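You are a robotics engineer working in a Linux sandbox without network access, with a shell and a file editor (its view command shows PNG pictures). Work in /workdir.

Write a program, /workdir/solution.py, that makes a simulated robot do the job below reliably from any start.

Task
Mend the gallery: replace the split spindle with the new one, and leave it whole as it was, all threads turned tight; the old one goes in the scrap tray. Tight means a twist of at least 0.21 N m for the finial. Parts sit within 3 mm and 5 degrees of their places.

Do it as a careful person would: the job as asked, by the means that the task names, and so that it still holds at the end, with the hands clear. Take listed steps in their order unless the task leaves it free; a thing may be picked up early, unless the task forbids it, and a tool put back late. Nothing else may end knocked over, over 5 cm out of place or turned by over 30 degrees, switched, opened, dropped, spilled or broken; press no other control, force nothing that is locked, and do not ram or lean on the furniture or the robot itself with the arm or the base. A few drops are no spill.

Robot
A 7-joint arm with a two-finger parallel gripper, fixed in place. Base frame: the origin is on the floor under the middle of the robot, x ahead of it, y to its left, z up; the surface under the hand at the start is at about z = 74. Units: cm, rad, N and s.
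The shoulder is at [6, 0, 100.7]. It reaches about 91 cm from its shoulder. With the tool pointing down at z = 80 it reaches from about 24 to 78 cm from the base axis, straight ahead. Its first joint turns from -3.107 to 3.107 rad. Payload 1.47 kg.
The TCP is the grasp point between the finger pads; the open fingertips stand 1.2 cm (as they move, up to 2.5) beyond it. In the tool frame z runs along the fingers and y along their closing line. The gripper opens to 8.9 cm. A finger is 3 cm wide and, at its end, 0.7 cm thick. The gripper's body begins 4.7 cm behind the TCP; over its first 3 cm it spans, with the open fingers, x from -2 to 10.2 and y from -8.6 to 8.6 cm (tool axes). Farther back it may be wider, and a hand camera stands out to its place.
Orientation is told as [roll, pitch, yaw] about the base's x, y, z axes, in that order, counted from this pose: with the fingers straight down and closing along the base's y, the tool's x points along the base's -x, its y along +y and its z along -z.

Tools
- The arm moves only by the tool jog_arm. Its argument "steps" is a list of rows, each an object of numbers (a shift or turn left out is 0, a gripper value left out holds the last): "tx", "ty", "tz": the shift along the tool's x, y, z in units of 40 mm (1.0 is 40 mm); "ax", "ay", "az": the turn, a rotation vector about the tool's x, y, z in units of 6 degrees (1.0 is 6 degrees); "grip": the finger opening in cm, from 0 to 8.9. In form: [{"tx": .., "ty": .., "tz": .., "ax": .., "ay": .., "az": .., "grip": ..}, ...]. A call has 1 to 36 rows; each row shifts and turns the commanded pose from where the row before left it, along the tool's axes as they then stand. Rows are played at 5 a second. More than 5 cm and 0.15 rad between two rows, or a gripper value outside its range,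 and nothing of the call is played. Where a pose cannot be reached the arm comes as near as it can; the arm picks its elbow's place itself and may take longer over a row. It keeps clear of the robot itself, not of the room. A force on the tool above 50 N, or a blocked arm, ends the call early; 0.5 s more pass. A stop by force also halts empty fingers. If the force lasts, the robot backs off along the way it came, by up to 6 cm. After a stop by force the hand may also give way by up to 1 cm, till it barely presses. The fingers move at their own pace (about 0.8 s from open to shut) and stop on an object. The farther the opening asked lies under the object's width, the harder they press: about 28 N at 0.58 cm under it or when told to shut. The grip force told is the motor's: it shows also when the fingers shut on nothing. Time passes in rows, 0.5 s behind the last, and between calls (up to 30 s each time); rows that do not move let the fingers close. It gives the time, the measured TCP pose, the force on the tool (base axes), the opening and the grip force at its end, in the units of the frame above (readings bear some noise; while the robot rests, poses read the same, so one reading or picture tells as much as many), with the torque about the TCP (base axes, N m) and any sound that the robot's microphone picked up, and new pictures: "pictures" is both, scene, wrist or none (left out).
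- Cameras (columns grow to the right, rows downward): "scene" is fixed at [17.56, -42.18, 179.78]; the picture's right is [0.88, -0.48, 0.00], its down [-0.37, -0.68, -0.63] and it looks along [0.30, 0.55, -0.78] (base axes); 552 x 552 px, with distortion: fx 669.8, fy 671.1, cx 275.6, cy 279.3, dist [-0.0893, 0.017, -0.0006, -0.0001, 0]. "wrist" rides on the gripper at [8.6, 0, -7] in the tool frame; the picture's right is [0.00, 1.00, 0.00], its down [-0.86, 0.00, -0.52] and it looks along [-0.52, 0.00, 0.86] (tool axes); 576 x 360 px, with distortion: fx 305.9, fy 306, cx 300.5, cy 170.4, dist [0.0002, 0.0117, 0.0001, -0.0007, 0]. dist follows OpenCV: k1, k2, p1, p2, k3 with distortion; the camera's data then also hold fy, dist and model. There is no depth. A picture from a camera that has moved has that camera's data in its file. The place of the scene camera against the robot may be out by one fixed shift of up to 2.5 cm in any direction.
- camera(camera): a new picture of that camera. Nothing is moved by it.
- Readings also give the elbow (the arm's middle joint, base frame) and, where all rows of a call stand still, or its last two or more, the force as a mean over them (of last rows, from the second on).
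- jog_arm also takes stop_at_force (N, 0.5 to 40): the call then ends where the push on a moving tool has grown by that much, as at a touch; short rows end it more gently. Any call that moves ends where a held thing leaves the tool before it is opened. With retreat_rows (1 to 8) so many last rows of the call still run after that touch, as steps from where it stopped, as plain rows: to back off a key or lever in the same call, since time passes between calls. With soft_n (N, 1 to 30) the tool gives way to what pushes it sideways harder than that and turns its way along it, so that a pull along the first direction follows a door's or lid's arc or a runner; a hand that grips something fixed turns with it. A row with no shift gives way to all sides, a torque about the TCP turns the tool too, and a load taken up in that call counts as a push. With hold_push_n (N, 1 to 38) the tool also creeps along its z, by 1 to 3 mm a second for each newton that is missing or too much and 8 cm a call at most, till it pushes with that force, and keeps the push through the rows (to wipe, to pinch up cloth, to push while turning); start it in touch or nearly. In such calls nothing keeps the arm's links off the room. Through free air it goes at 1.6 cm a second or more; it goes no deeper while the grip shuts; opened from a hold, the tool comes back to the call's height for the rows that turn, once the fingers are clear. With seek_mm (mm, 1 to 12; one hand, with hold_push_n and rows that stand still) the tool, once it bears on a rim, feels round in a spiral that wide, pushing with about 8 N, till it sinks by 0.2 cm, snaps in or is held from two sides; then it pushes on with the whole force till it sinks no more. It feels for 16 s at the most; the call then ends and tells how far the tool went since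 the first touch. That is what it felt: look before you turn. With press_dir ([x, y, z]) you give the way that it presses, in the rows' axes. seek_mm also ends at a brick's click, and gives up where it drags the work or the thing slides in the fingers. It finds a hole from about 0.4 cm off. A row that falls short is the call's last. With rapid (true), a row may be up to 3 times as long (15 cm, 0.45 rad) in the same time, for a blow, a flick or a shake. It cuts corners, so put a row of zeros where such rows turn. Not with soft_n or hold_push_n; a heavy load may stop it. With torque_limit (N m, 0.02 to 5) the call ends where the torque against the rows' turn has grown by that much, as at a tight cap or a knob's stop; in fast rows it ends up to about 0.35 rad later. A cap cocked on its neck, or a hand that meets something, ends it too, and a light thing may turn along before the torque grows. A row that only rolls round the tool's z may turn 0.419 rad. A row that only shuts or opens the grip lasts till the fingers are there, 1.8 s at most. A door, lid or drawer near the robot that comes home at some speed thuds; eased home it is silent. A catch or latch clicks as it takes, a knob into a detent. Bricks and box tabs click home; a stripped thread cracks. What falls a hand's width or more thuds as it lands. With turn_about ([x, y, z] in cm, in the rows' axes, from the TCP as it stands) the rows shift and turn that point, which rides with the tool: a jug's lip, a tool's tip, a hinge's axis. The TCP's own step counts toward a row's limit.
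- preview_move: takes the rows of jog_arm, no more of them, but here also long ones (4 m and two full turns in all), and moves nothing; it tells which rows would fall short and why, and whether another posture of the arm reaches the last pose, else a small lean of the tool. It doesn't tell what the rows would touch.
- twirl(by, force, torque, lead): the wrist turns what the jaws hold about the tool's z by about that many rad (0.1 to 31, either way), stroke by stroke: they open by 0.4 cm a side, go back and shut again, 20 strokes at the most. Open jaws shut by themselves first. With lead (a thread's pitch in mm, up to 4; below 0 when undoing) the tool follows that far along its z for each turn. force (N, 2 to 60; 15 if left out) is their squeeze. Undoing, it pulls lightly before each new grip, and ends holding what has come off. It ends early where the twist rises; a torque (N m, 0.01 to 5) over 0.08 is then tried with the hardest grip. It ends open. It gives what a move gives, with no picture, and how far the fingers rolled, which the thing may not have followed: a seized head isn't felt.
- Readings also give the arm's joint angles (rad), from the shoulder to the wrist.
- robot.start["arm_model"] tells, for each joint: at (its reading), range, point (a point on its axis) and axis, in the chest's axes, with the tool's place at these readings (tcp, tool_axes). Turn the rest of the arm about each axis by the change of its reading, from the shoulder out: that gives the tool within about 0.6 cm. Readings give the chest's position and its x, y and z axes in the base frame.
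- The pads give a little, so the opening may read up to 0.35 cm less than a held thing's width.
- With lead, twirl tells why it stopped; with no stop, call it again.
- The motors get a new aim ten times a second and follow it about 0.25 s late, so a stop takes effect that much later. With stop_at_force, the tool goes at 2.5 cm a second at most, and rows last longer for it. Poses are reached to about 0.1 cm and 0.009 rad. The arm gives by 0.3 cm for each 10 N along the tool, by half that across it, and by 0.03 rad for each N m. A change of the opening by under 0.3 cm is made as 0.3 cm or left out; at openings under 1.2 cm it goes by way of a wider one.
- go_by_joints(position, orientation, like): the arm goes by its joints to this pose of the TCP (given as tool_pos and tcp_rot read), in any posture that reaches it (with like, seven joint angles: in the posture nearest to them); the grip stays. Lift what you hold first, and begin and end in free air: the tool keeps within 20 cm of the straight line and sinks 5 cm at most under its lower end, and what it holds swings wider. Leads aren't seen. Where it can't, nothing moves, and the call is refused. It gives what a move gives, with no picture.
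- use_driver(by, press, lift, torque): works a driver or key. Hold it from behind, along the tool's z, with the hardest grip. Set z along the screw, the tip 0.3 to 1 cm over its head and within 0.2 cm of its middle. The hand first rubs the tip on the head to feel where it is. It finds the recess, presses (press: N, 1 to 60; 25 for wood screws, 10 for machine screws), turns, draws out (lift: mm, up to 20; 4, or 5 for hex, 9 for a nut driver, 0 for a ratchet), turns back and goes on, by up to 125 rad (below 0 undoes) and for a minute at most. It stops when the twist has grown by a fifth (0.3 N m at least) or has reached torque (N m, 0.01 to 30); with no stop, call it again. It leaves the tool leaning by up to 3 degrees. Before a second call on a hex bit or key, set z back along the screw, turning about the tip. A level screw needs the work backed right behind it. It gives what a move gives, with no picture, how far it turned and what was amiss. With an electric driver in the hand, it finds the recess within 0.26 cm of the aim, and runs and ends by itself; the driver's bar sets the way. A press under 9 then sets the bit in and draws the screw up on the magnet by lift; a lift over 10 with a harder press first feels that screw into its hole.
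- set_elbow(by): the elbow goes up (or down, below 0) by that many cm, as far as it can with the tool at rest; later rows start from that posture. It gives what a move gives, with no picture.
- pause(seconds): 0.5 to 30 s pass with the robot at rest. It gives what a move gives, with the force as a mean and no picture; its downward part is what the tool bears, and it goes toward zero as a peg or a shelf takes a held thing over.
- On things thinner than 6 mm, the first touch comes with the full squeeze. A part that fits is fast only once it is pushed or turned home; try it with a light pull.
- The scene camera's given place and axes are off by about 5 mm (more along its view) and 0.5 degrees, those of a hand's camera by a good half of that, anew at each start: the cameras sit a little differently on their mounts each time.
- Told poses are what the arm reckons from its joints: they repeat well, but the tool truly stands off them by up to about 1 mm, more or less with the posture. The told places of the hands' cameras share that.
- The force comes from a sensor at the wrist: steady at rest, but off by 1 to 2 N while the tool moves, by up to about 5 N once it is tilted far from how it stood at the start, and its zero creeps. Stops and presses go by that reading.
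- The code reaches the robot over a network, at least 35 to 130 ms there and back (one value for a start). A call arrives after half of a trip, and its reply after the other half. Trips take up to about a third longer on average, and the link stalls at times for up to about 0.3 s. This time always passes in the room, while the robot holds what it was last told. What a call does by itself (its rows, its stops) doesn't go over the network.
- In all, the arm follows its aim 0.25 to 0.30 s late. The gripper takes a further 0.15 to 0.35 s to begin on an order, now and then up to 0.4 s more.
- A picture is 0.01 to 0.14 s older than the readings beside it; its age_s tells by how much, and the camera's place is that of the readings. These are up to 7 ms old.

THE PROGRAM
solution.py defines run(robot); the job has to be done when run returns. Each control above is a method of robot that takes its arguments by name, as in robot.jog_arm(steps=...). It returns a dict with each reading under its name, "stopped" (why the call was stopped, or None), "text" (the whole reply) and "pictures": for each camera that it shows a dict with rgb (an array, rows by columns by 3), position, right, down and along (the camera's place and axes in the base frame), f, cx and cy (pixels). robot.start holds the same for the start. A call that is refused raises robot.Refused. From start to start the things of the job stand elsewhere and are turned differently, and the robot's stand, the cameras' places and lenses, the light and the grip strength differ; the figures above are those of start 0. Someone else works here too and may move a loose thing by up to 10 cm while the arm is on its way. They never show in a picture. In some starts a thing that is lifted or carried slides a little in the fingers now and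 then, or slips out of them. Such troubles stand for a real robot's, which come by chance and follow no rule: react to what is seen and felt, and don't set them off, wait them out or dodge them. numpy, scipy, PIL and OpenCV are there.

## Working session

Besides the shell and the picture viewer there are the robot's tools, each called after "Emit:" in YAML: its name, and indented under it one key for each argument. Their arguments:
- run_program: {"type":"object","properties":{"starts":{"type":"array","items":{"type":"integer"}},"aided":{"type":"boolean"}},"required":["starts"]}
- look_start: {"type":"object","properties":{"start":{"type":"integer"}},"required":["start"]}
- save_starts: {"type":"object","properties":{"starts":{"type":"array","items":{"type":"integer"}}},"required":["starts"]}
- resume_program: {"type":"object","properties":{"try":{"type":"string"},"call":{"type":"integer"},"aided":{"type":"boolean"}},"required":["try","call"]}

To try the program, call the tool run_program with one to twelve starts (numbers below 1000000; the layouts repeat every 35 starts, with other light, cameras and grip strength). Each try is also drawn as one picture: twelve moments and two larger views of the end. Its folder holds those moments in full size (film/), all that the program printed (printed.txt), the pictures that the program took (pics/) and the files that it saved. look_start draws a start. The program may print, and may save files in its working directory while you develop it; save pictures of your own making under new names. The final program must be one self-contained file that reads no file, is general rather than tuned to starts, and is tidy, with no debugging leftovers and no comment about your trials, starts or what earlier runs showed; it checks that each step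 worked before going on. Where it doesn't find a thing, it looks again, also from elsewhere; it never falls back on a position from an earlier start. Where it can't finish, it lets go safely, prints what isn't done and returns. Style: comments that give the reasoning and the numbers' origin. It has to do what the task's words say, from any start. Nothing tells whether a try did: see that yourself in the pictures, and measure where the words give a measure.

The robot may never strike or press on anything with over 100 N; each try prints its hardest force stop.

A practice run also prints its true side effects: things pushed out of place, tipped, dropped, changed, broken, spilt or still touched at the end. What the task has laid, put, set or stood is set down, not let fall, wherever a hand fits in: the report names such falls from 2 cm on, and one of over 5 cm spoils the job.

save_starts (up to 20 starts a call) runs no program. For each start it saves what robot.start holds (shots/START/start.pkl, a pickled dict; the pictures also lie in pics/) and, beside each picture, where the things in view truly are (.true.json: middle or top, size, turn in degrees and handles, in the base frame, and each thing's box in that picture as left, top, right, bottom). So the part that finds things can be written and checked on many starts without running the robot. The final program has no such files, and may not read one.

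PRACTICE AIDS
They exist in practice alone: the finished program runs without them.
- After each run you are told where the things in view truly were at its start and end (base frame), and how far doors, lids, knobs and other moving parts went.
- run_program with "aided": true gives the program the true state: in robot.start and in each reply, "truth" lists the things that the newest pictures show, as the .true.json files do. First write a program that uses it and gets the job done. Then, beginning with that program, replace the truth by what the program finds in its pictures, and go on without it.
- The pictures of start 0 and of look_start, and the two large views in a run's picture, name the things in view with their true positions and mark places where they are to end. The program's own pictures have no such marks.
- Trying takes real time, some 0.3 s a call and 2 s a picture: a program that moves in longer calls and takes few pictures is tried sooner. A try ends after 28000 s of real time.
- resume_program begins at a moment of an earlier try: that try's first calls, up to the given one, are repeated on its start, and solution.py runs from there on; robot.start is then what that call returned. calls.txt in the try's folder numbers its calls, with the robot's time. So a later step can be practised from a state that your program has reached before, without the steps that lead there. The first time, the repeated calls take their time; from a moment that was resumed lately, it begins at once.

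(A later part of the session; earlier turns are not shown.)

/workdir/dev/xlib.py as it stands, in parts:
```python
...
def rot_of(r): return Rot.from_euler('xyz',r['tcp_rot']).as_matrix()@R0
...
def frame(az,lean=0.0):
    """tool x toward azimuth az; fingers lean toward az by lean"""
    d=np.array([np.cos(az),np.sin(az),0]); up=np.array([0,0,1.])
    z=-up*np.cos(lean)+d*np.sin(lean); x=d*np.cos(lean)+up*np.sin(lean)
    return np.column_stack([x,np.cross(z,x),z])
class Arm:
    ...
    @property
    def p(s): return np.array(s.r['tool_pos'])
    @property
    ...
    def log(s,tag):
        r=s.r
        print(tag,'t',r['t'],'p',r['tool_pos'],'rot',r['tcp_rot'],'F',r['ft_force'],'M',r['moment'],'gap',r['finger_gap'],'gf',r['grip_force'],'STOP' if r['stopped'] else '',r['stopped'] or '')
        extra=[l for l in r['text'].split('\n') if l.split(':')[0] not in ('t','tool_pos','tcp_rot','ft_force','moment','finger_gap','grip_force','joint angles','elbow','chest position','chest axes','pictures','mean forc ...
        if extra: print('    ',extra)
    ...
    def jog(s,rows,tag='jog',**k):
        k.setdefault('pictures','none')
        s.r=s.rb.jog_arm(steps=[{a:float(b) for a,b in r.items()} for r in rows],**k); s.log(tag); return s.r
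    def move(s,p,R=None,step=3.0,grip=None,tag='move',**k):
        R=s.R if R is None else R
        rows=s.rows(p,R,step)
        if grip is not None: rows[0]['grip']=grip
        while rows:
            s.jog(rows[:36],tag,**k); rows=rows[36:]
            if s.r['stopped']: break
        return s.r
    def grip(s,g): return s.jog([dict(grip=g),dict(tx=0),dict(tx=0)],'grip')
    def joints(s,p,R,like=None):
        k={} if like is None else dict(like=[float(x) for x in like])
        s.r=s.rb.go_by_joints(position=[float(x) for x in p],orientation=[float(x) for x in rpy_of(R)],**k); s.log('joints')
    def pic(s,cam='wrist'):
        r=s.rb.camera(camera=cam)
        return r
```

View /tmp/m.png

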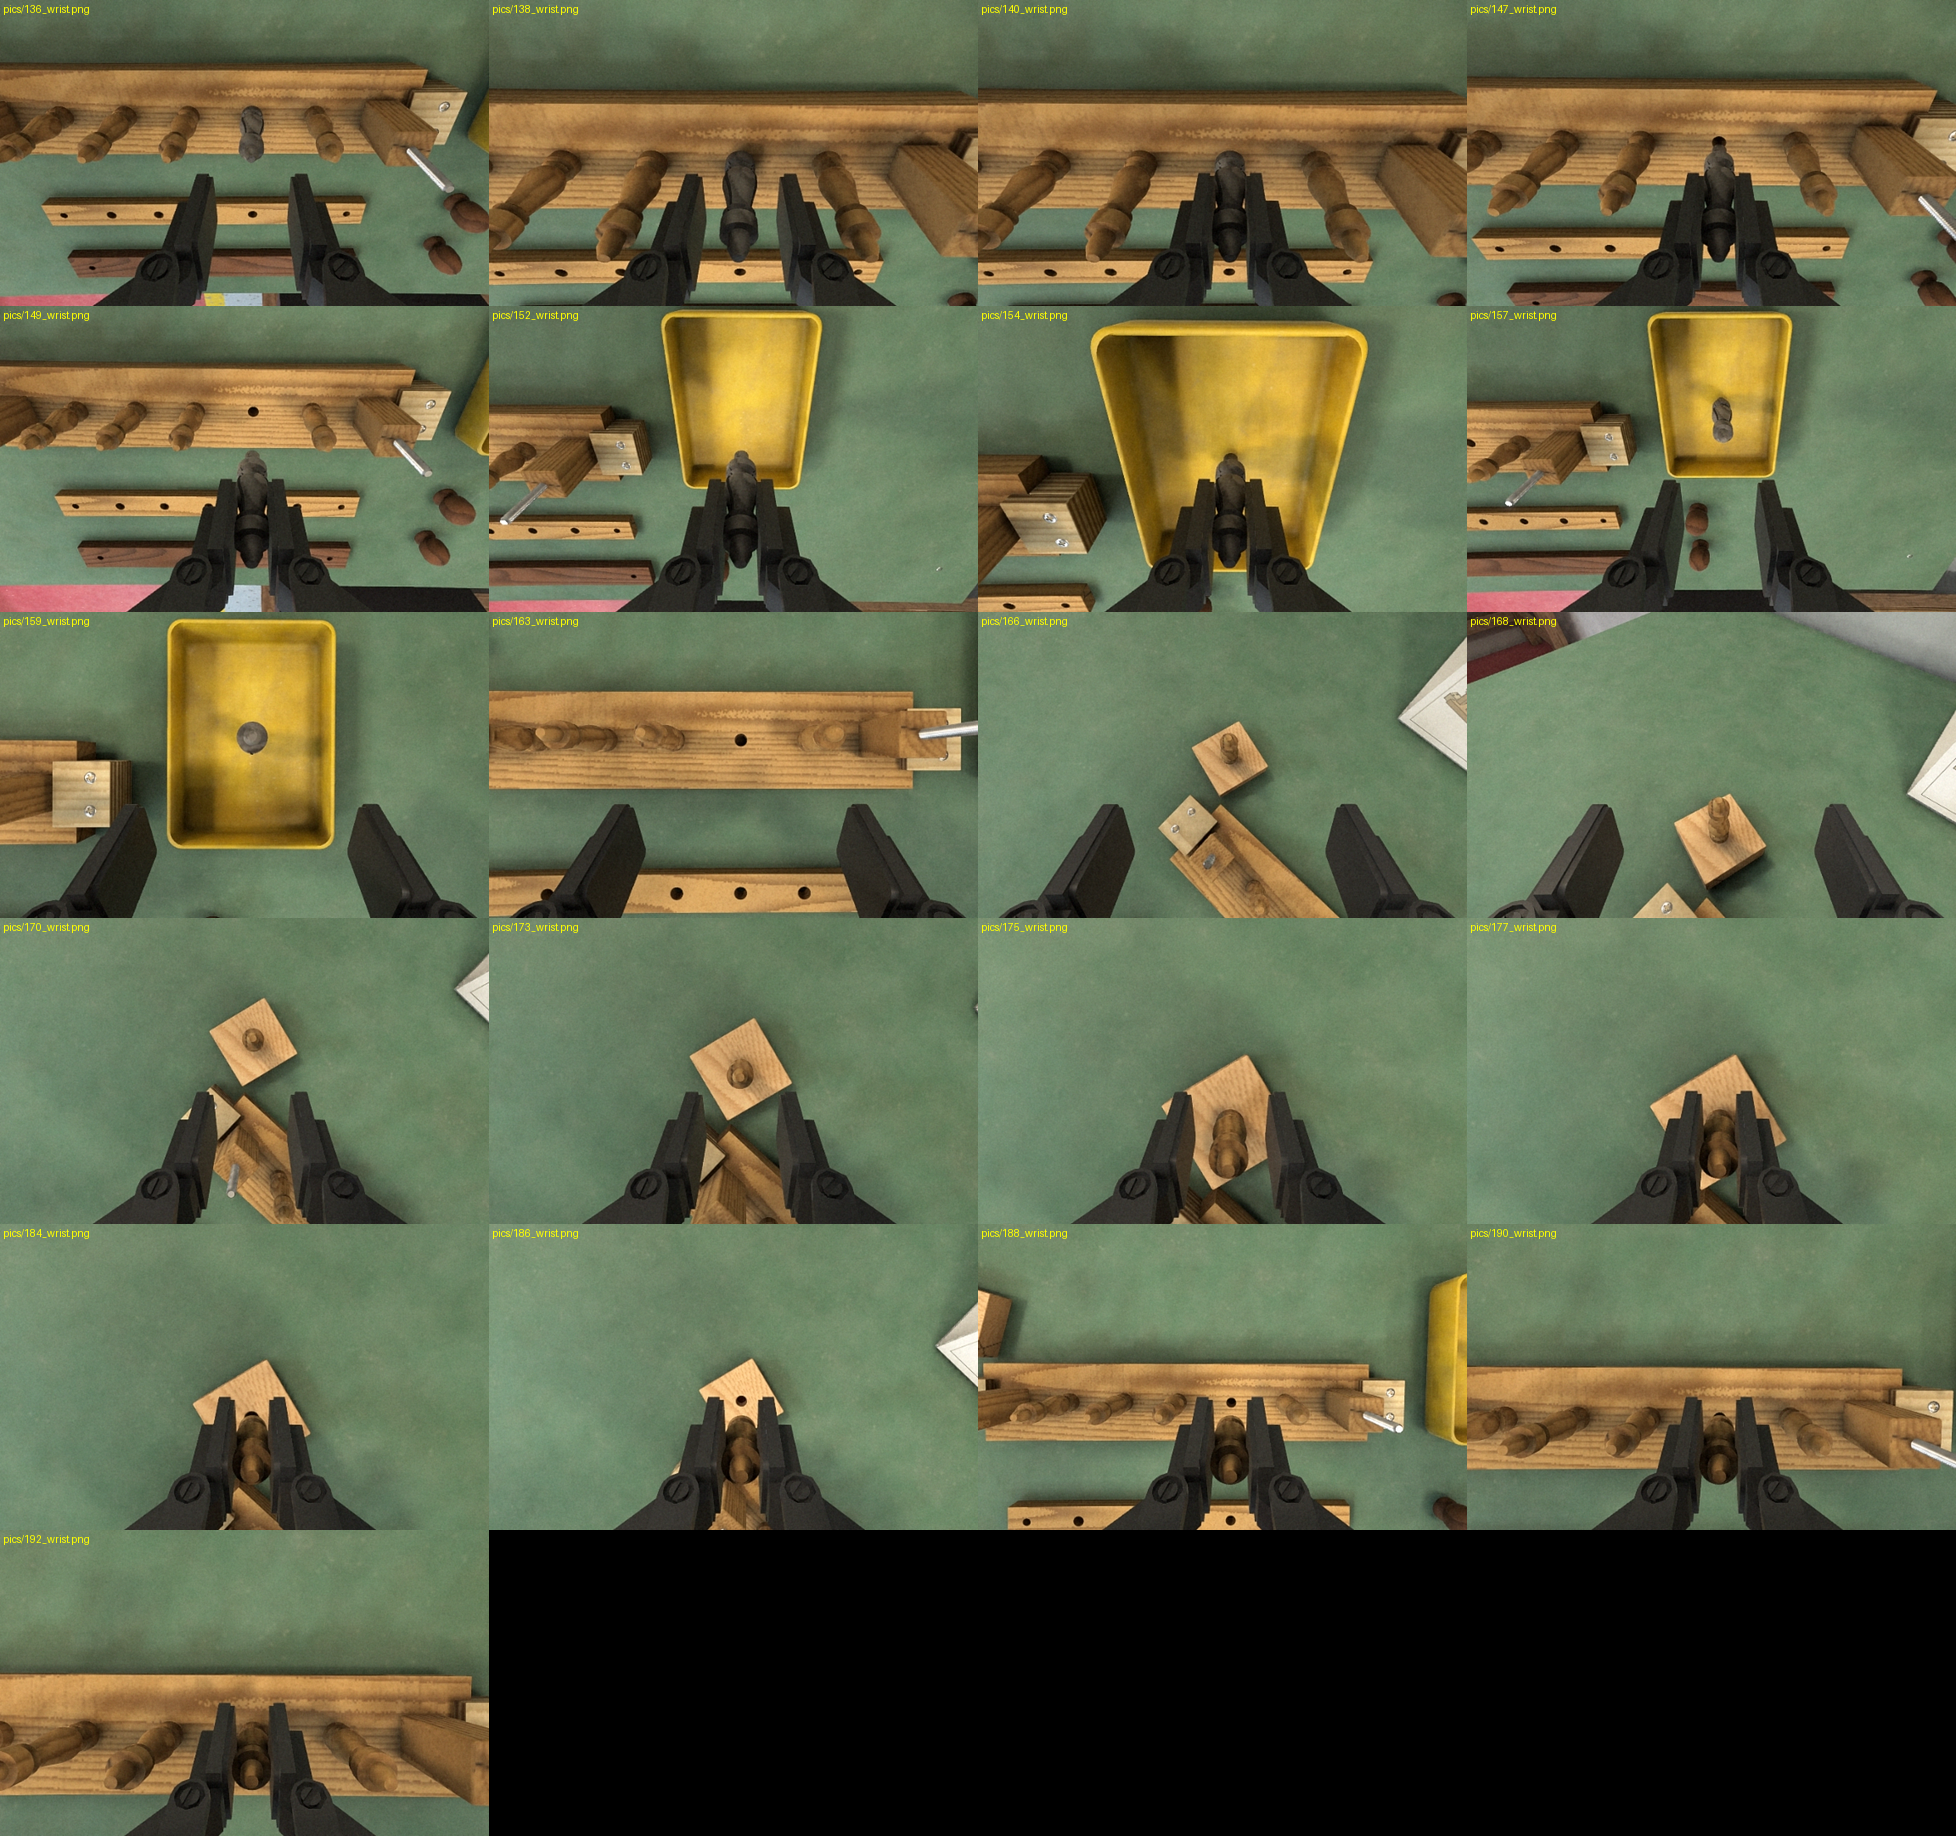

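```bash
cd /workdir/dev && tail -2 ../runs/007_start0/calls.txt; cat > e5.py <<'E'
def T(r,name): return [(t['centre'],t['yaw'],t['tilt']) for t in r['truth'] if t['name']==name and 'centre' in t]
def run(robot):
    a=Arm(robot)
    a.grip(3.5); a.move(a.p+[0,0,10]); r=a.pic(); print(T(r,'spindle'))
    R=frame(np.pi/2)
    a.move([41.1,31,92],R,grip=5); a.move([41.1,31,76.6],R,step=2); a.move([41.1,31,76.6],R); a.grip(0); a.pic()
    a.move([41.1,31,89],R); a.move([53,31,89],R); a.move([53,31,88],R); r=a.pic(); print(T(r,'top rail'))
    for z in (87.2,86.6,85.5,84.8,84.2,83.4):
        a.move([53,31,z],R,step=0.2,stop_at_force=5); r=a.pic(); print(T(r,'top rail'))
    a.grip(5); a.move([53,31,92],R); r=a.pic(); print(T(r,'top rail'))
    a.move([32,30.9,92],R,grip=6); a.move([32,30.9,76.6],R,step=2); a.move([32,30.9,76.6],R); a.grip(0); a.pic()
    a.move([32,31,89],R); a.move([53,31,89],R); a.move([53,31,88],R); r=a.pic(); print(T(r,'capping'))
    for z in (87.2,86.6,85.5,84.6):
        a.move([53,31,z],R,step=0.2,stop_at_force=5); r=a.pic(); print(T(r,'capping'))
    a.grip(6); a.move([53,31,92],R); r=a.pic(); print(T(r,'capping'))
    R=frame(0)
    a.move([41.8,4,92],R,grip=4.5); a.move([41.8,4,77.2],R,step=2); a.move([41.8,4,77.2],R); a.grip(0); a.pic()
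    a.move([41.8,4,92],R); a.move([53,16,92],R); a.move([53,16,89],R); a.pic()
    a.move([53,16,87],R,step=0.1,stop_at_force=4); r=a.pic(); print(T(r,'finial'))
    for i in range(4):
        a.r=robot.twirl(by=31,force=30,lead=1.0,torque=0.3); a.log('twirl'); r=a.pic()
        print(T(r,'finial'))
        if a.r['stopped']: break
E
cat xlib.py e5.py > ../solution.py
```

```text
170 569.4 s jog_arm
171 569.5 s camera
```

Emit:
resume_program:
  try: "runs/007_start0"
  call: 170
  aided: true

```text
start 0: the program ran to its end; ended at 793 s after 64 calls; force stops 0; side effects: none; picture: runs/008_start0/film.png
truly, at the start (base frame, cm): spindle middle [53.0, 41.0, 78.5], turned -90.0 degrees; spindle middle [53.0, 36.0, 78.5], turned -90.0 degrees; spindle middle [53.0, 31.0, 78.5], turned -90.0 degrees; spindle middle [60.9, 51.5, 78.7], turned -111.0 degrees; spindle middle [53.0, 21.0, 78.5], turned -90.0 degrees; top rail middle [53.0, 31.0, 82.0], turned -90.0 degrees; capping middle [53.0, 31.0, 83.2], turned -90.0 degrees; finial middle [53.0, 46.0, 85.7], turned -90.0 degrees; finial middle [53.0, 16.0, 85.7], turned -90.0 degrees; split spindle middle [53.0, 26.0, 78.5], turned -90.0 degrees; scrap tray top [57.0, 1.0, 74.4], turned -90.0 degrees
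truly, at the end (base frame, cm): spindle middle [53.0, 36.0, 78.5], turned -90.0 degrees; spindle middle [53.0, 31.0, 78.5], turned -90.0 degrees; spindle middle [53.0, 26.0, 78.5], turned -154.0 degrees; spindle middle [53.0, 21.0, 78.5], turned -90.0 degrees; capping middle [53.0, 31.1, 83.2], turned -90.0 degrees; finial middle [35.0, 4.0, 75.9], turned 51.0 degrees; finial middle [53.0, 16.0, 85.7], turned -94.0 degrees; split spindle middle [56.7, 1.0, 78.3], turned -90.0 degrees; scrap tray top [57.0, 1.0, 74.4], turned -90.0 degrees; scrap tray middle [57.0, 1.0, 75.7], turned -90.0 degrees; leaflet middle [87.8, 19.3, 87.3], turned -90.0 degrees
along as the tool got"]
[([53.0, 31.1, 83.2], -90.0, 0)]
grip t 618.8 p [52.99, 31.02, 85.2] rot [0.0, 0.002, -1.567] F [0.1, 0.4, -0.2] M [-0.04, -0.02, 0.0] gap 5.96 gf 0.0  
move t 620.1 p [53.0, 30.99, 91.98] rot [0.0, -0.005, -1.569] F [-0.2, 0.0, -0.7] M [0.02, -0.04, 0.01] gap 5.96 gf 0.0  
[([53.0, 31.1, 83.2], -90.0, 0)]
move t 623.6 p [41.75, 4.06, 91.9] rot [-0.005, 0.005, 3.138] F [0.1, 0.2, -0.4] M [-0.01, -0.01, 0.01] gap 4.44 gf 0.1  
move t 625.8 p [41.66, 3.97, 77.2] rot [0.005, -0.004, 3.141] F [0.2, 0.3, -0.2] M [-0.04, -0.02, 0.0] gap 4.44 gf 0.0  
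move t 626.6 p [41.81, 4.0, 77.21] rot [-0.002, 0.002, 3.14] F [-0.3, 0.4, -0.4] M [-0.05, -0.07, 0.0] gap 4.44 gf 0.1  
grip t 628.2 p [41.85, 4.03, 77.22] rot [-0.003, 0.002, 3.141] F [-0.2, 0.2, -0.2] M [-0.01, -0.07, 0.0] gap 2.76 gf 27.6  
move t 629.9 p [41.82, 3.94, 92.03] rot [0.002, -0.004, 3.142] F [-0.4, 0.1, -0.9] M [-0.01, -0.1, 0.0] gap 2.68 gf 28.0  
move t 631.7 p [52.98, 16.14, 92.05] rot [0.0, 0.004, 3.142] F [-0.1, 0.2, -0.4] M [-0.04, -0.05, -0.01] gap 2.68 gf 27.9  
move t 632.7 p [53.02, 15.89, 88.97] rot [0.0, 0.0, 3.142] F [-0.1, -0.2, -0.5] M [0.03, -0.05, 0.0] gap 2.68 gf 27.9  
move t 636.8 p [53.02, 16.04, 87.37] rot [0.001, 0.002, 3.142] F [0.9, -0.7, -0.1] M [-0.09, -0.04, -0.01] gap 2.68 gf 27.6 STOP stopped in row 17: the force on the tool changed by as much as was asked; the commanded pose now lies on the row's line, as far along as the tool got
     ["stopped in row 17: the force on the tool changed by as much as was asked; the commanded pose now lies on the row's line, as far along as the tool got"]
[([35.0, 4.0, 75.9], 51.0, 0), ([53.0, 16.0, 86.3], -102.0, 0)]
twirl t 702.7 p [52.97, 16.1, 86.98] rot [-0.01, -0.002, -0.017] F [-0.3, 0.3, -0.2] M [-0.04, -0.06, 0.0] gap 4.04 gf 0.0  
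     ['fingers rolled: 18.85', 'strokes: 7']
[([35.0, 4.0, 75.9], 51.0, 0), ([53.0, 16.0, 86.0], -103.0, 0)]
twirl t 766.2 p [52.99, 16.01, 86.66] rot [0.002, 0.003, -0.023] F [0.2, 0.2, -0.1] M [-0.02, 0.01, 0.01] gap 4.04 gf 0.1  
     ['fingers rolled: 15.708', 'strokes: 6']
[([35.0, 4.0, 75.9], 51.0, 0), ([53.0, 16.0, 85.8], 77.0, 0)]
twirl t 792.6 p [53.0, 16.04, 86.53] rot [0.005, 0.0, 1.044] F [0.2, 0.1, 0.0] M [0.0, -0.01, 0.02] gap 4.04 gf 0.0 STOP the twist at the wrist rose to the torque asked for
     ['fingers rolled: 2.409', 'strokes: 3', 'stopped: the twist at the wrist rose to the torque asked for']
[([35.0, 4.0, 75.9], 51.0, 0), ([53.0, 16.0, 85.7], -94.0, 0)]
```

```bash
cd /workdir/runs/008_start0 && grep -v '^ *\["stopped' printed.txt | cut -c1-150 | head -42; ls pics/*.png | tr '\n' ' '
```

```text
grip t 571.0 p [53.03, 26.05, 81.14] rot [-0.007, 0.501, 3.138] F [-0.1, -0.2, 0.0] M [0.04, -0.04, 0.02] gap 3.52 gf 0.0  
move t 572.4 p [52.95, 26.05, 91.11] rot [-0.007, 0.501, 3.14] F [0.0, 0.0, 0.1] M [0.02, -0.01, 0.01] gap 3.52 gf 0.1  
[([53.0, 41.0, 78.5], -90.0, 0), ([53.0, 36.0, 78.5], -90.0, 0), ([53.0, 31.0, 78.5], -90.0, 0), ([53.0, 26.0, 78.5], -154.0, 0), ([53.0, 21.0, 78.5],
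move t 575.9 p [41.21, 31.05, 92.06] rot [0.002, -0.004, -1.576] F [0.5, 0.4, 0.1] M [-0.06, 0.04, 0.01] gap 4.99 gf 0.1  
move t 578.1 p [41.04, 31.05, 76.56] rot [0.0, 0.0, -1.569] F [0.2, 0.4, -0.2] M [-0.07, 0.01, 0.0] gap 4.99 gf 0.0  
move t 578.9 p [41.02, 31.05, 76.54] rot [0.0, 0.002, -1.569] F [0.3, 0.3, -0.2] M [-0.05, 0.02, 0.0] gap 4.99 gf 0.0  
grip t 580.7 p [41.03, 31.03, 76.56] rot [0.0, 0.002, -1.569] F [0.1, 0.2, -0.3] M [-0.03, -0.04, 0.0] gap 3.0 gf 27.5  
move t 582.4 p [41.12, 31.03, 89.03] rot [0.0, 0.002, -1.567] F [0.1, 0.4, -1.2] M [-0.06, 0.0, 0.01] gap 3.0 gf 28.0  
move t 584.6 p [53.06, 30.99, 89.15] rot [0.0, 0.002, -1.578] F [0.1, 0.2, -1.1] M [-0.03, -0.02, 0.01] gap 3.0 gf 27.3  
move t 585.4 p [52.93, 30.89, 87.94] rot [0.0, 0.002, -1.569] F [0.2, 0.3, -0.8] M [-0.04, 0.01, 0.01] gap 3.0 gf 28.3  
[([53.0, 30.9, 86.0], -90.0, 0)]
move t 587.0 p [53.02, 31.06, 87.22] rot [-0.003, -0.003, -1.571] F [-0.4, -0.7, -0.3] M [-0.04, -0.03, 0.05] gap 3.0 gf 28.2  
[([53.0, 31.1, 85.3], -90.0, 0)]
move t 589.2 p [53.03, 31.03, 86.49] rot [0.007, -0.002, -1.573] F [-0.2, 0.3, -0.8] M [-0.06, -0.03, -0.03] gap 3.0 gf 27.9  
[([53.1, 31.1, 84.6], -90.0, 0)]
move t 590.9 p [52.96, 30.88, 85.43] rot [-0.001, 0.002, -1.572] F [-0.1, 0.3, -0.9] M [-0.03, -0.03, 0.02] gap 3.0 gf 28.0  
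[([53.0, 30.9, 83.5], -90.0, 0)]
move t 592.4 p [53.01, 31.05, 84.8] rot [-0.007, -0.007, -1.571] F [-1.0, 0.0, -0.7] M [-0.09, -0.01, -0.17] gap 3.0 gf 27.6  
[([53.0, 31.1, 82.9], -90.0, 1)]
move t 593.9 p [52.96, 31.01, 84.19] rot [0.0, 0.007, -1.567] F [-0.9, -0.3, -0.8] M [-0.03, 0.02, -0.14] gap 3.0 gf 28.0  
[([53.0, 31.1, 82.3], -90.0, 0)]
move t 595.4 p [53.0, 31.01, 83.96] rot [0.007, 0.003, -1.571] F [-0.3, 0.1, -0.2] M [0.01, 0.02, -0.04] gap 3.0 gf 27.8 STOP stopped in row 4: the fo
[([53.1, 31.0, 82.0], -90.0, 0)]
grip t 597.1 p [53.0, 31.02, 83.95] rot [0.003, -0.005, -1.571] F [0.2, 0.4, -0.1] M [-0.05, 0.0, 0.01] gap 4.96 gf 0.1  
move t 598.3 p [53.03, 30.98, 92.01] rot [0.002, 0.003, -1.571] F [-0.2, 0.2, -0.3] M [-0.03, -0.05, -0.01] gap 4.96 gf 0.2  
[([53.1, 31.0, 82.0], -90.0, 0)]
move t 600.9 p [31.97, 30.81, 91.95] rot [0.005, 0.004, -1.573] F [0.3, -0.2, -0.1] M [0.03, 0.03, 0.0] gap 5.96 gf 0.0  
move t 603.2 p [31.99, 30.94, 76.6] rot [-0.007, -0.003, -1.571] F [0.2, 0.4, -0.3] M [-0.05, 0.0, -0.01] gap 5.96 gf 0.0  
move t 604.0 p [31.92, 30.91, 76.64] rot [-0.003, 0.006, -1.571] F [0.0, 0.3, 0.0] M [-0.04, -0.03, 0.01] gap 5.96 gf 0.0  
grip t 605.8 p [31.93, 30.89, 76.64] rot [-0.001, 0.004, -1.571] F [0.1, 0.1, -0.2] M [0.01, 0.0, 0.0] gap 4.0 gf 27.2  
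move t 607.5 p [32.02, 31.01, 89.0] rot [0.0, -0.002, -1.571] F [0.0, 0.5, -1.7] M [-0.05, -0.01, 0.01] gap 4.0 gf 28.2  
move t 609.5 p [53.03, 31.15, 88.94] rot [-0.002, -0.002, -1.571] F [-0.1, 0.5, -1.5] M [-0.09, -0.05, 0.01] gap 4.0 gf 27.5  
move t 610.3 p [52.98, 30.99, 87.99] rot [-0.002, -0.002, -1.571] F [-0.1, 0.5, -1.3] M [-0.05, -0.05, 0.01] gap 4.0 gf 27.9  
[([53.0, 31.0, 86.0], -90.0, 0)]
move t 611.8 p [52.96, 31.01, 87.28] rot [0.002, 0.005, -1.569] F [0.1, 0.3, -1.4] M [-0.04, -0.01, 0.02] gap 4.0 gf 27.8  
[([53.0, 31.0, 85.3], -90.0, 0)]
move t 613.2 p [53.05, 30.95, 86.57] rot [0.0, 0.005, -1.574] F [-1.4, -0.1, -1.5] M [-0.03, -0.02, -0.08] gap 4.0 gf 27.2  
[([53.1, 31.0, 84.6], -90.0, 0)]
move t 615.1 p [52.99, 30.96, 85.46] rot [0.003, -0.008, -1.569] F [-0.9, 0.4, -0.8] M [-0.1, 0.0, -0.13] gap 4.0 gf 27.8  
[([53.0, 31.0, 83.5], -90.0, 1)]
move t 616.9 p [52.99, 31.02, 85.2] rot [0.0, 0.002, -1.567] F [-1.6, 0.4, 0.4] M [-0.06, -0.02, -0.21] gap 4.0 gf 28.0 STOP stopped in row 5: the for
[([53.0, 31.1, 83.2], -90.0, 0)]
pics/191_wrist.png pics/196_wrist.png pics/200_wrist.png pics/203_wrist.png pics/205_wrist.png pics/207_wrist.png pics/209_wrist.png pics/211_wrist.png pics/213_wrist.png pics/216_wrist.png pics/221_wrist.png pics/225_wrist.png pics/227_wrist.png pics/229_wrist.png pics/231_wrist.png pics/233_wrist.png pics/237_wrist.png pics/242_wrist.png pics/246_wrist.png pics/248_wrist.png pics/251_wrist.png pics/254_wrist.png pics/256_wrist.png 
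```

```bash
cd /workdir/dev && cat > topdown.py <<'E'
import pickle, json, numpy as np, cv2
def proj(cam,P):
    d=P-cam['position']; z=d@cam['along']; x=d@cam['right']/z; y=d@cam['down']/z
    k1,k2,p1,p2,k3=cam['dist']; r=x*x+y*y; g=1+k1*r+k2*r*r
    u=cam['f']*(x*g+2*p1*x*y+p2*(r+2*x*x))+cam['cx']; v=cam['fy']*(y*g+p1*(r+2*y*y)+2*p2*x*y)+cam['cy']
    u[z<=0]=-1
    return u,v
ims=[]
for s in range(35):
    st=pickle.load(open(f'../shots/{s}/start.pkl','rb'))
    th=json.load(open(f'../shots/{s}/pics/000_scene.true.json'))['things']+json.load(open(f'../shots/{s}/pics/000_wrist.true.json'))['things']
    cap=[t for t in th if t['name']=='capping'][0]
    c=np.array(cap['centre']); c[2]=74; a=np.radians(cap['yaw']); u=np.array([np.cos(a),np.sin(a),0]); v=np.array([-u[1],u[0],0])
    U,V=np.meshgrid(np.arange(-50,50,1/2.8),np.arange(45,-45,-1/2.8))
    P=c+U[...,None]*u+V[...,None]*v
    out=np.zeros(U.shape+(3,),np.uint8)
    for n in ('wrist','scene'):
        cam=st['pictures'][n]; x,y=proj(cam,P)
        im=cv2.remap(cam['rgb'],x.astype('f4'),y.astype('f4'),cv2.INTER_LINEAR)
        g=out[...,1].astype(int)>out[...,0]*1.15+3
        m=(im.sum(2)>0)&~g; out[m]=im[m]
    sh=np.array([6,0,74])-c; px=lambda p:(int((p@u+50)*2.8),int((45-p@v)*2.8))
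    for r in (25,70): cv2.circle(out,px(sh),int(r*2.8),(255,255,255),1)
    lf=[t for t in th if t['name']=='leaflet']
    cv2.putText(out,str(s),(3,14),0,0.5,(255,255,0),1)
    if lf: d=np.array(lf[0]['centre'])-c; print(s,round(d@u,1),round(d@v,1),lf[0]['yaw']-cap['yaw'],end=' | ')
    ims.append(out)
W=np.vstack([np.hstack(ims[i*7:i*7+7]) for i in range(5)])
cv2.imwrite('/tmp/m.png',W[...,::-1])
E
python3 topdown.py
```

```text
10 -7.5 28.7 -9.0 | 
```

View /tmp/m.png

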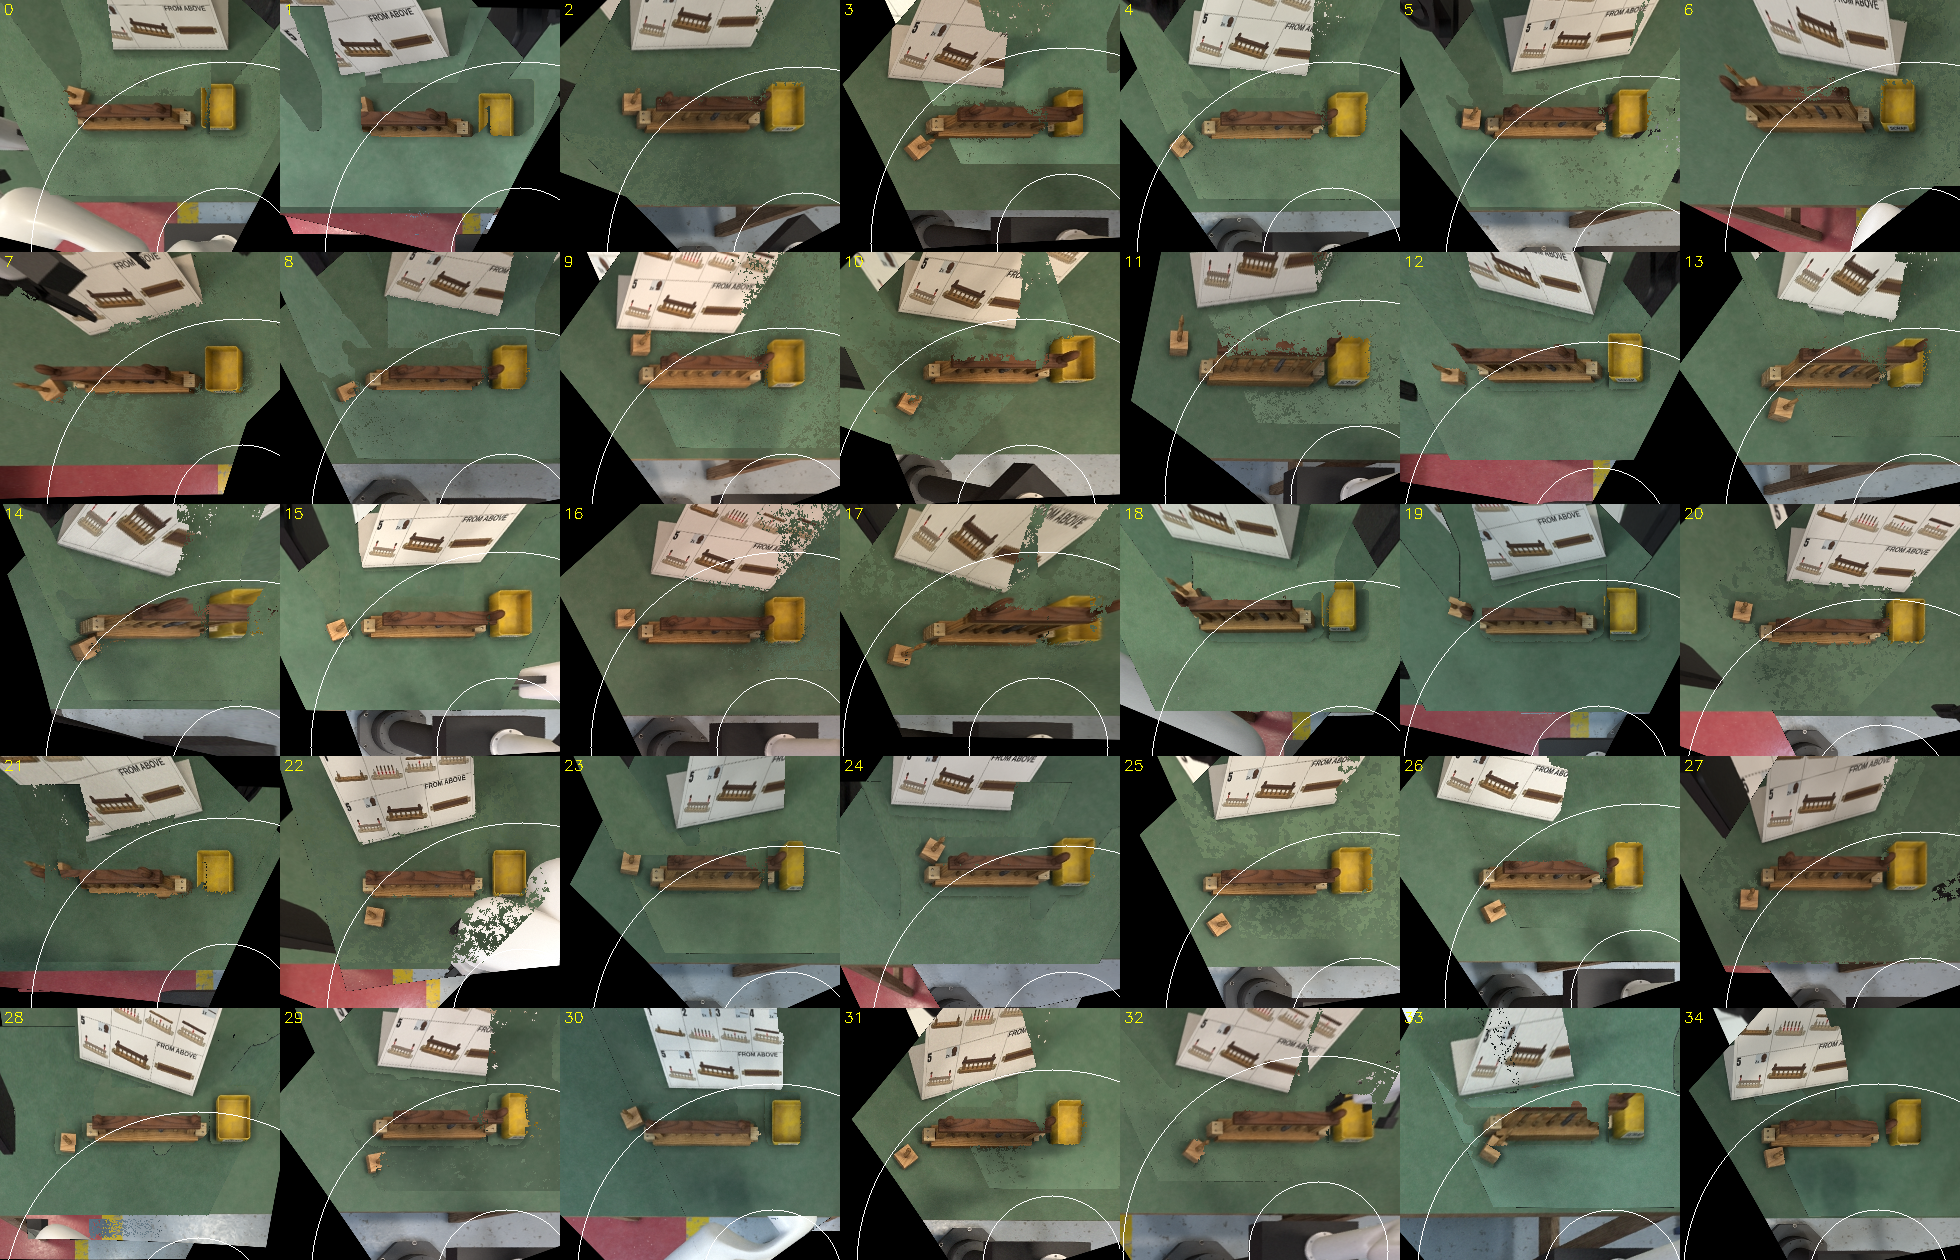

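```bash
cd /workdir/dev && cat > e6.py <<'E'
def T(r,name): return [(t['centre'],t['yaw'],t['tilt']) for t in r['truth'] if t['name']==name and 'centre' in t]
def path_rows(p,R,poses):
    out=[]
    for q,S in poses:
        t=R.T@(q-p)/4; a=np.degrees(Rot.from_matrix(R.T@S).as_rotvec())/6
        out.append(dict(tx=t[0],ty=t[1],tz=t[2],ax=a[0],ay=a[1],az=a[2])); p,R=q,S
    return out
def run(robot):
    a=Arm(robot)
    c=np.array([63,46,86.3]); az=np.arctan2(46,57); L=np.radians(20); H=np.radians(60)
    def pose(b,dz=0):
        R=frame(az+b,L); return c+[0,0,dz]-R[:,2]*1.0,R
    a.joints([55,38,100],frame(az,L),like=[az,0,0,1.5,0,1.5,0])
    for i in range(8): a.jog([dict(tx=0.04/4)],'tiny')
    for i in range(4): a.jog([dict(tx=0)],'zero')
    p,R=pose(-H); a.move(p+[0,0,6],R,grip=4.2); a.move(p,R,step=1,stop_at_force=5); a.pic()
    def turn(b0,b1,z0,z1,tag,**k):
        n=int(np.ceil(abs(b1-b0)/0.14))
        rows=path_rows(a.p,a.R,[pose(b0+(b1-b0)*i/n,z0+(z1-z0)*i/n) for i in range(0,n+1)])
        a.jog(rows,tag,**k)
    z=0
    for i in range(20):
        a.jog([dict(grip=0)],'shut'); z1=z+2*H/2/np.pi*0.1
        turn(-H,H,z,z1,'undo'); z=z1
        if i in (0,5,15,17,18,19): print(i,T(a.pic(),'finial'),a.r['joint angles'])
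        if i==19: break
        a.jog([dict(grip=3.8)],'open'); turn(H,-H,z,z,'back')
    a.move(a.p+[0,0,2],step=0.2,stop_at_force=5); print(T(a.pic(),'finial'))
E
cat xlib.py e6.py > ../solution.py
```

```text
(no output)
```

Emit:
run_program:
  starts: [23]
  aided: true

```text
start 23: the program ran to its end; ended at 236 s after 102 calls; force stops 0; side effects: gallery finial1 is still touched; picture: runs/009_start23/film.png
truly, at the start (base frame, cm): spindle middle [63.0, 41.0, 78.5], turned -90.0 degrees; spindle middle [63.0, 36.0, 78.5], turned -90.0 degrees; spindle middle [63.0, 31.0, 78.5], turned -90.0 degrees; spindle middle [67.9, 58.8, 78.7], turned -105.0 degrees; spindle middle [63.0, 21.0, 78.5], turned -90.0 degrees; top rail middle [63.0, 31.0, 82.0], turned -90.0 degrees; capping middle [63.0, 31.0, 83.2], turned -90.0 degrees; finial middle [63.0, 46.0, 85.7], turned -90.0 degrees; finial middle [63.0, 16.0, 85.7], turned -90.0 degrees; split spindle middle [63.0, 26.0, 78.5], turned -90.0 degrees; scrap tray top [67.0, 1.0, 74.4], turned -90.0 degrees
truly, at the end (base frame, cm): spindle middle [63.0, 41.0, 78.5], turned -90.0 degrees; spindle middle [63.0, 36.0, 78.5], turned -90.0 degrees; spindle middle [63.0, 31.0, 78.5], turned -90.0 degrees; spindle middle [67.9, 58.8, 78.7], turned -105.0 degrees; spindle middle [63.0, 21.0, 78.5], turned -90.0 degrees; top rail middle [63.0, 31.0, 82.0], turned -90.0 degrees; capping middle [63.0, 31.0, 83.2], turned -90.0 degrees; finial middle [62.9, 45.4, 88.3], turned -29.0 degrees; finial middle [63.0, 16.0, 85.7], turned -90.0 degrees; split spindle middle [63.0, 26.0, 78.5], turned -90.0 degrees; scrap tray top [67.0, 1.0, 74.4], turned -90.0 degrees; spindle block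 middle [67.9, 58.8, 75.2], turned -100.0 degrees; leaflet middle [94.5, 23.8, 87.3], turned -79.0 degrees

open t 191.3 p [63.04, 45.6, 87.96] rot [-0.002, 0.353, -1.426] F [0.3, -0.7, 0.4] M [0.08, 0.05, 0.01] gap 3.75 gf 0.0  
back t 195.1 p [62.36, 45.64, 87.48] rot [0.012, 0.351, 2.786] F [0.8, 3.2, -0.8] M [0.0, 0.05, 0.02] gap 3.84 gf 1.6  
shut t 196.6 p [62.48, 46.2, 87.54] rot [0.002, 0.354, 2.786] F [9.6, 13.7, -0.2] M [0.19, -0.04, 0.08] gap 2.73 gf 28.1  
undo t 200.4 p [63.06, 45.43, 87.64] rot [-0.011, 0.349, -1.429] F [7.4, 13.3, 0.5] M [0.08, -0.08, -0.08] gap 2.67 gf 27.4  
open t 202.7 p [63.07, 45.43, 87.63] rot [-0.011, 0.347, -1.431] F [0.3, -0.6, 0.6] M [0.06, 0.05, 0.01] gap 3.75 gf 0.1  
back t 206.6 p [62.57, 45.63, 87.87] rot [0.004, 0.351, 2.782] F [0.3, 0.6, 0.0] M [0.0, 0.05, -0.01] gap 3.75 gf 0.1  
shut t 208.0 p [62.5, 46.19, 87.98] rot [-0.005, 0.351, 2.785] F [6.6, 9.7, -0.1] M [0.01, 0.04, 0.03] gap 2.76 gf 27.9  
undo t 211.8 p [63.03, 45.57, 88.03] rot [0.0, 0.349, -1.422] F [2.8, 7.0, 2.1] M [0.15, -0.05, -0.05] gap 2.76 gf 28.1  
17 [([63.0, 46.0, 86.3], 118.0, 0), ([63.0, 16.0, 85.7], -90.0, 0)] [0.311, 0.998, 0.553, 0.963, -0.161, 1.1, -1.061]
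open t 213.8 p [63.03, 45.58, 88.02] rot [0.0, 0.349, -1.424] F [0.4, -0.6, 0.4] M [0.07, 0.05, 0.0] gap 3.81 gf 0.0  
back t 217.7 p [62.67, 45.59, 87.5] rot [0.009, 0.351, 2.775] F [0.5, -0.3, -0.1] M [0.03, 0.06, 0.0] gap 3.81 gf 0.1  
shut t 218.9 p [62.72, 46.1, 87.6] rot [0.0, 0.351, 2.777] F [8.2, 10.0, 0.0] M [-0.03, 0.11, 0.06] gap 2.73 gf 27.5  
undo t 222.8 p [63.01, 45.69, 87.67] rot [0.002, 0.353, -1.421] F [10.8, 13.9, -2.9] M [0.14, 0.07, -0.05] gap 2.67 gf 28.2  
18 [([63.0, 46.0, 86.3], -134.0, 0), ([63.0, 16.0, 85.7], -90.0, 0)] [0.314, 0.997, 0.545, 0.972, -0.15, 1.086, -1.066]
open t 224.6 p [62.97, 45.65, 87.74] rot [0.0, 0.353, -1.421] F [0.3, -0.8, 0.4] M [0.09, 0.04, 0.01] gap 3.75 gf 0.1  
back t 228.4 p [62.71, 45.56, 87.82] rot [0.016, 0.351, 2.78] F [1.1, 0.9, -0.9] M [0.07, 0.03, 0.01] gap 3.81 gf 0.7  
shut t 229.7 p [62.73, 46.12, 87.88] rot [0.005, 0.352, 2.782] F [9.3, 11.6, -0.3] M [0.08, 0.01, 0.01] gap 2.73 gf 27.6  
undo t 233.5 p [63.06, 45.21, 88.03] rot [-0.002, 0.349, -1.424] F [2.5, 3.4, 1.1] M [0.19, -0.02, -0.02] gap 2.67 gf 27.9  
19 [([63.0, 45.6, 86.4], -29.0, 14), ([63.0, 16.0, 85.7], -90.0, 0)] [0.307, 0.986, 0.541, 0.981, -0.145, 1.093, -1.068]
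move t 236.2 p [62.94, 45.09, 89.85] rot [-0.007, 0.344, -1.424] F [0.2, -0.8, -0.4] M [0.13, 0.03, 0.0] gap 2.67 gf 28.3  
[([62.9, 45.4, 88.3], -29.0, 14), ([63.0, 16.0, 85.7], -90.0, 0)]
```

```bash
cd /workdir/runs/009* && cut -c1-150 printed.txt | head -34
```

```text
joints t 3.8 p [55.04, 38.0, 99.97] rot [-0.003, 0.349, -2.466] F [-0.1, -0.1, -0.2] M [0.02, -0.03, -0.01] gap 8.87 gf 0.1  
tiny t 4.7 p [55.05, 38.01, 99.98] rot [0.0, 0.349, -2.463] F [-0.2, -0.1, -0.3] M [0.03, -0.04, 0.0] gap 8.87 gf 0.1  
tiny t 5.5 p [55.05, 38.0, 99.99] rot [0.0, 0.349, -2.463] F [-0.2, -0.1, -0.3] M [0.02, -0.03, -0.01] gap 8.87 gf 0.1  
tiny t 6.3 p [55.08, 38.08, 99.99] rot [0.0, 0.347, -2.463] F [-0.1, -0.3, -0.2] M [0.05, -0.01, 0.0] gap 8.87 gf 0.1  
tiny t 7.2 p [55.09, 38.09, 100.06] rot [0.0, 0.349, -2.463] F [0.0, -0.2, 0.1] M [0.03, 0.0, 0.01] gap 8.87 gf 0.1  
tiny t 8.0 p [55.17, 38.14, 100.04] rot [0.0, 0.349, -2.463] F [0.0, -0.2, -0.1] M [0.02, 0.0, 0.01] gap 8.87 gf 0.1  
tiny t 8.9 p [55.17, 38.14, 100.06] rot [0.0, 0.349, -2.463] F [0.1, -0.2, 0.0] M [0.03, 0.01, 0.01] gap 8.87 gf 0.1  
tiny t 9.7 p [55.17, 38.14, 100.06] rot [0.0, 0.349, -2.463] F [0.1, -0.3, -0.1] M [0.04, 0.01, 0.02] gap 8.87 gf 0.1  
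tiny t 10.6 p [55.23, 38.21, 100.06] rot [0.0, 0.349, -2.463] F [0.1, -0.2, 0.0] M [0.03, 0.01, 0.01] gap 8.87 gf 0.0  
zero t 11.4 p [55.23, 38.21, 100.06] rot [0.0, 0.349, -2.463] F [-0.2, -0.1, -0.1] M [0.02, -0.02, -0.01] gap 8.87 gf 0.1  
zero t 12.2 p [55.23, 38.21, 100.06] rot [0.0, 0.349, -2.463] F [0.0, -0.2, 0.0] M [0.03, -0.01, 0.0] gap 8.87 gf 0.0  
zero t 13.1 p [55.23, 38.21, 100.06] rot [0.0, 0.349, -2.463] F [0.0, -0.1, 0.0] M [0.02, 0.0, 0.0] gap 8.87 gf 0.1  
zero t 13.9 p [55.23, 38.21, 100.06] rot [0.0, 0.349, -2.463] F [-0.1, -0.3, 0.0] M [0.04, -0.02, 0.0] gap 8.87 gf 0.0  
move t 16.6 p [62.68, 46.09, 93.22] rot [0.002, 0.349, 2.775] F [0.0, 0.2, -0.5] M [-0.04, -0.01, -0.01] gap 4.19 gf 0.0  
move t 19.6 p [62.78, 46.1, 87.29] rot [0.002, 0.349, 2.777] F [-0.3, 0.2, -0.2] M [-0.03, -0.06, -0.01] gap 4.19 gf 0.0  
shut t 21.7 p [62.76, 46.12, 87.34] rot [0.002, 0.349, 2.777] F [0.1, 0.3, -0.1] M [0.0, -0.06, 0.07] gap 2.76 gf 27.8  
undo t 25.6 p [62.98, 45.72, 87.37] rot [0.005, 0.358, -1.415] F [2.3, 3.0, 2.8] M [-0.03, 0.05, -0.04] gap 2.73 gf 28.2  
0 [([63.0, 46.0, 85.8], 23.0, 0), ([63.0, 16.0, 85.7], -90.0, 0)] [0.169, 1.115, 0.899, 0.962, -0.513, 1.131, -0.934]
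open t 27.3 p [62.97, 45.73, 87.36] rot [0.005, 0.358, -1.412] F [0.0, -0.3, 0.3] M [0.03, 0.0, -0.01] gap 3.75 gf 0.1  
back t 31.2 p [62.65, 46.03, 87.18] rot [0.004, 0.351, 2.772] F [0.0, 0.0, -0.4] M [0.0, -0.01, -0.01] gap 3.75 gf 0.1  
shut t 32.6 p [62.66, 46.14, 87.15] rot [0.002, 0.351, 2.772] F [1.9, 3.1, -0.3] M [-0.01, -0.04, -0.01] gap 2.73 gf 27.5  
undo t 36.5 p [63.02, 45.73, 87.22] rot [0.0, 0.349, -1.417] F [3.9, 6.2, -1.0] M [0.1, 0.0, -0.07] gap 2.73 gf 27.8  
open t 38.1 p [63.02, 45.74, 87.23] rot [0.0, 0.347, -1.417] F [-0.2, -0.6, 0.5] M [0.07, -0.03, -0.02] gap 3.75 gf 0.0  
back t 42.0 p [62.65, 45.84, 87.31] rot [-0.001, 0.348, 2.768] F [0.0, 0.0, -0.3] M [-0.01, 0.0, -0.01] gap 3.75 gf 0.0  
shut t 43.4 p [62.66, 46.13, 87.43] rot [-0.007, 0.347, 2.77] F [4.5, 6.1, 0.0] M [0.01, -0.01, 0.01] gap 2.76 gf 28.4  
undo t 47.4 p [63.02, 45.7, 87.45] rot [0.004, 0.344, -1.41] F [0.4, 4.3, 2.6] M [0.07, -0.16, -0.04] gap 2.76 gf 27.4  
open t 48.9 p [63.02, 45.71, 87.45] rot [0.004, 0.344, -1.41] F [-0.3, -0.4, 0.5] M [0.04, -0.04, -0.02] gap 3.81 gf 0.0  
back t 52.7 p [62.59, 45.76, 87.05] rot [0.005, 0.342, 2.767] F [0.0, 0.0, -0.3] M [-0.01, 0.0, 0.0] gap 3.81 gf 0.1  
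shut t 53.9 p [62.73, 46.15, 87.18] rot [0.0, 0.344, 2.77] F [6.1, 7.5, 0.0] M [0.04, -0.04, 0.0] gap 2.73 gf 28.0  
undo t 57.8 p [63.02, 45.67, 87.25] rot [-0.001, 0.347, -1.416] F [7.5, 11.2, -0.9] M [0.07, -0.11, -0.07] gap 2.67 gf 28.2  
open t 59.4 p [63.02, 45.68, 87.24] rot [-0.001, 0.347, -1.416] F [0.0, -0.5, 0.5] M [0.05, 0.0, -0.01] gap 3.75 gf 0.1  
back t 63.4 p [62.54, 45.65, 87.39] rot [0.005, 0.353, 2.777] F [0.2, 0.3, -0.3] M [0.04, -0.03, 0.01] gap 3.75 gf 0.2  
shut t 64.6 p [62.51, 46.21, 87.47] rot [-0.005, 0.353, 2.777] F [5.6, 9.0, 0.0] M [0.09, -0.04, 0.03] gap 2.73 gf 27.3  
undo t 68.5 p [63.05, 45.55, 87.51] rot [-0.004, 0.347, -1.422] F [3.0, 8.4, 1.2] M [0.1, -0.12, -0.05] gap 2.73 gf 28.2  
```

```bash
cd /workdir/dev && cat > grip_ov.py <<'E'
import pickle, numpy as np, cv2
from xlib import *
def proj(cam,P):
    d=P-cam['position']; z=d@cam['along']; x=d@cam['right']/z; y=d@cam['down']/z
    k1,k2,p1,p2,k3=cam['dist']; r=x*x+y*y; g=1+k1*r+k2*r*r
    return cam['f']*(x*g)+cam['cx'], cam['fy']*(y*g)+cam['cy']
ims=[]
for s,ax in ((2,0),(8,0),(9,0),(7,1)):
    st=pickle.load(open(f'../shots/{s}/start.pkl','rb')); R=rot_of(st); p=np.array(st['tool_pos']); cam=st['pictures']['scene']
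    A,Z=np.meshgrid(np.arange(-12,12,.05),np.arange(-24,4,.05))
    P=p+A[...,None]*R[:,ax]+Z[...,None]*R[:,2]
    x,y=proj(cam,P); im=cv2.remap(cam['rgb'],x.astype('f4'),y.astype('f4'),cv2.INTER_CUBIC)
    for k in range(-12,12,2): cv2.line(im,((k+12)*20,0),((k+12)*20,560),(255,0,0) if k==0 else (0,200,255),1); cv2.putText(im,str(k),((k+12)*20+2,555),0,.4,(255,255,0))
    for k in range(-24,4,2): cv2.line(im,(0,(k+24)*20),(480,(k+24)*20),(255,0,0) if k==0 else (0,200,255),1); cv2.putText(im,str(k),(2,(k+24)*20-2),0,.4,(255,255,0))
    ims.append(im)
cv2.imwrite('/tmp/m.png',np.hstack(ims)[...,::-1])
E
python3 grip_ov.py
```

```text
(no output)
```

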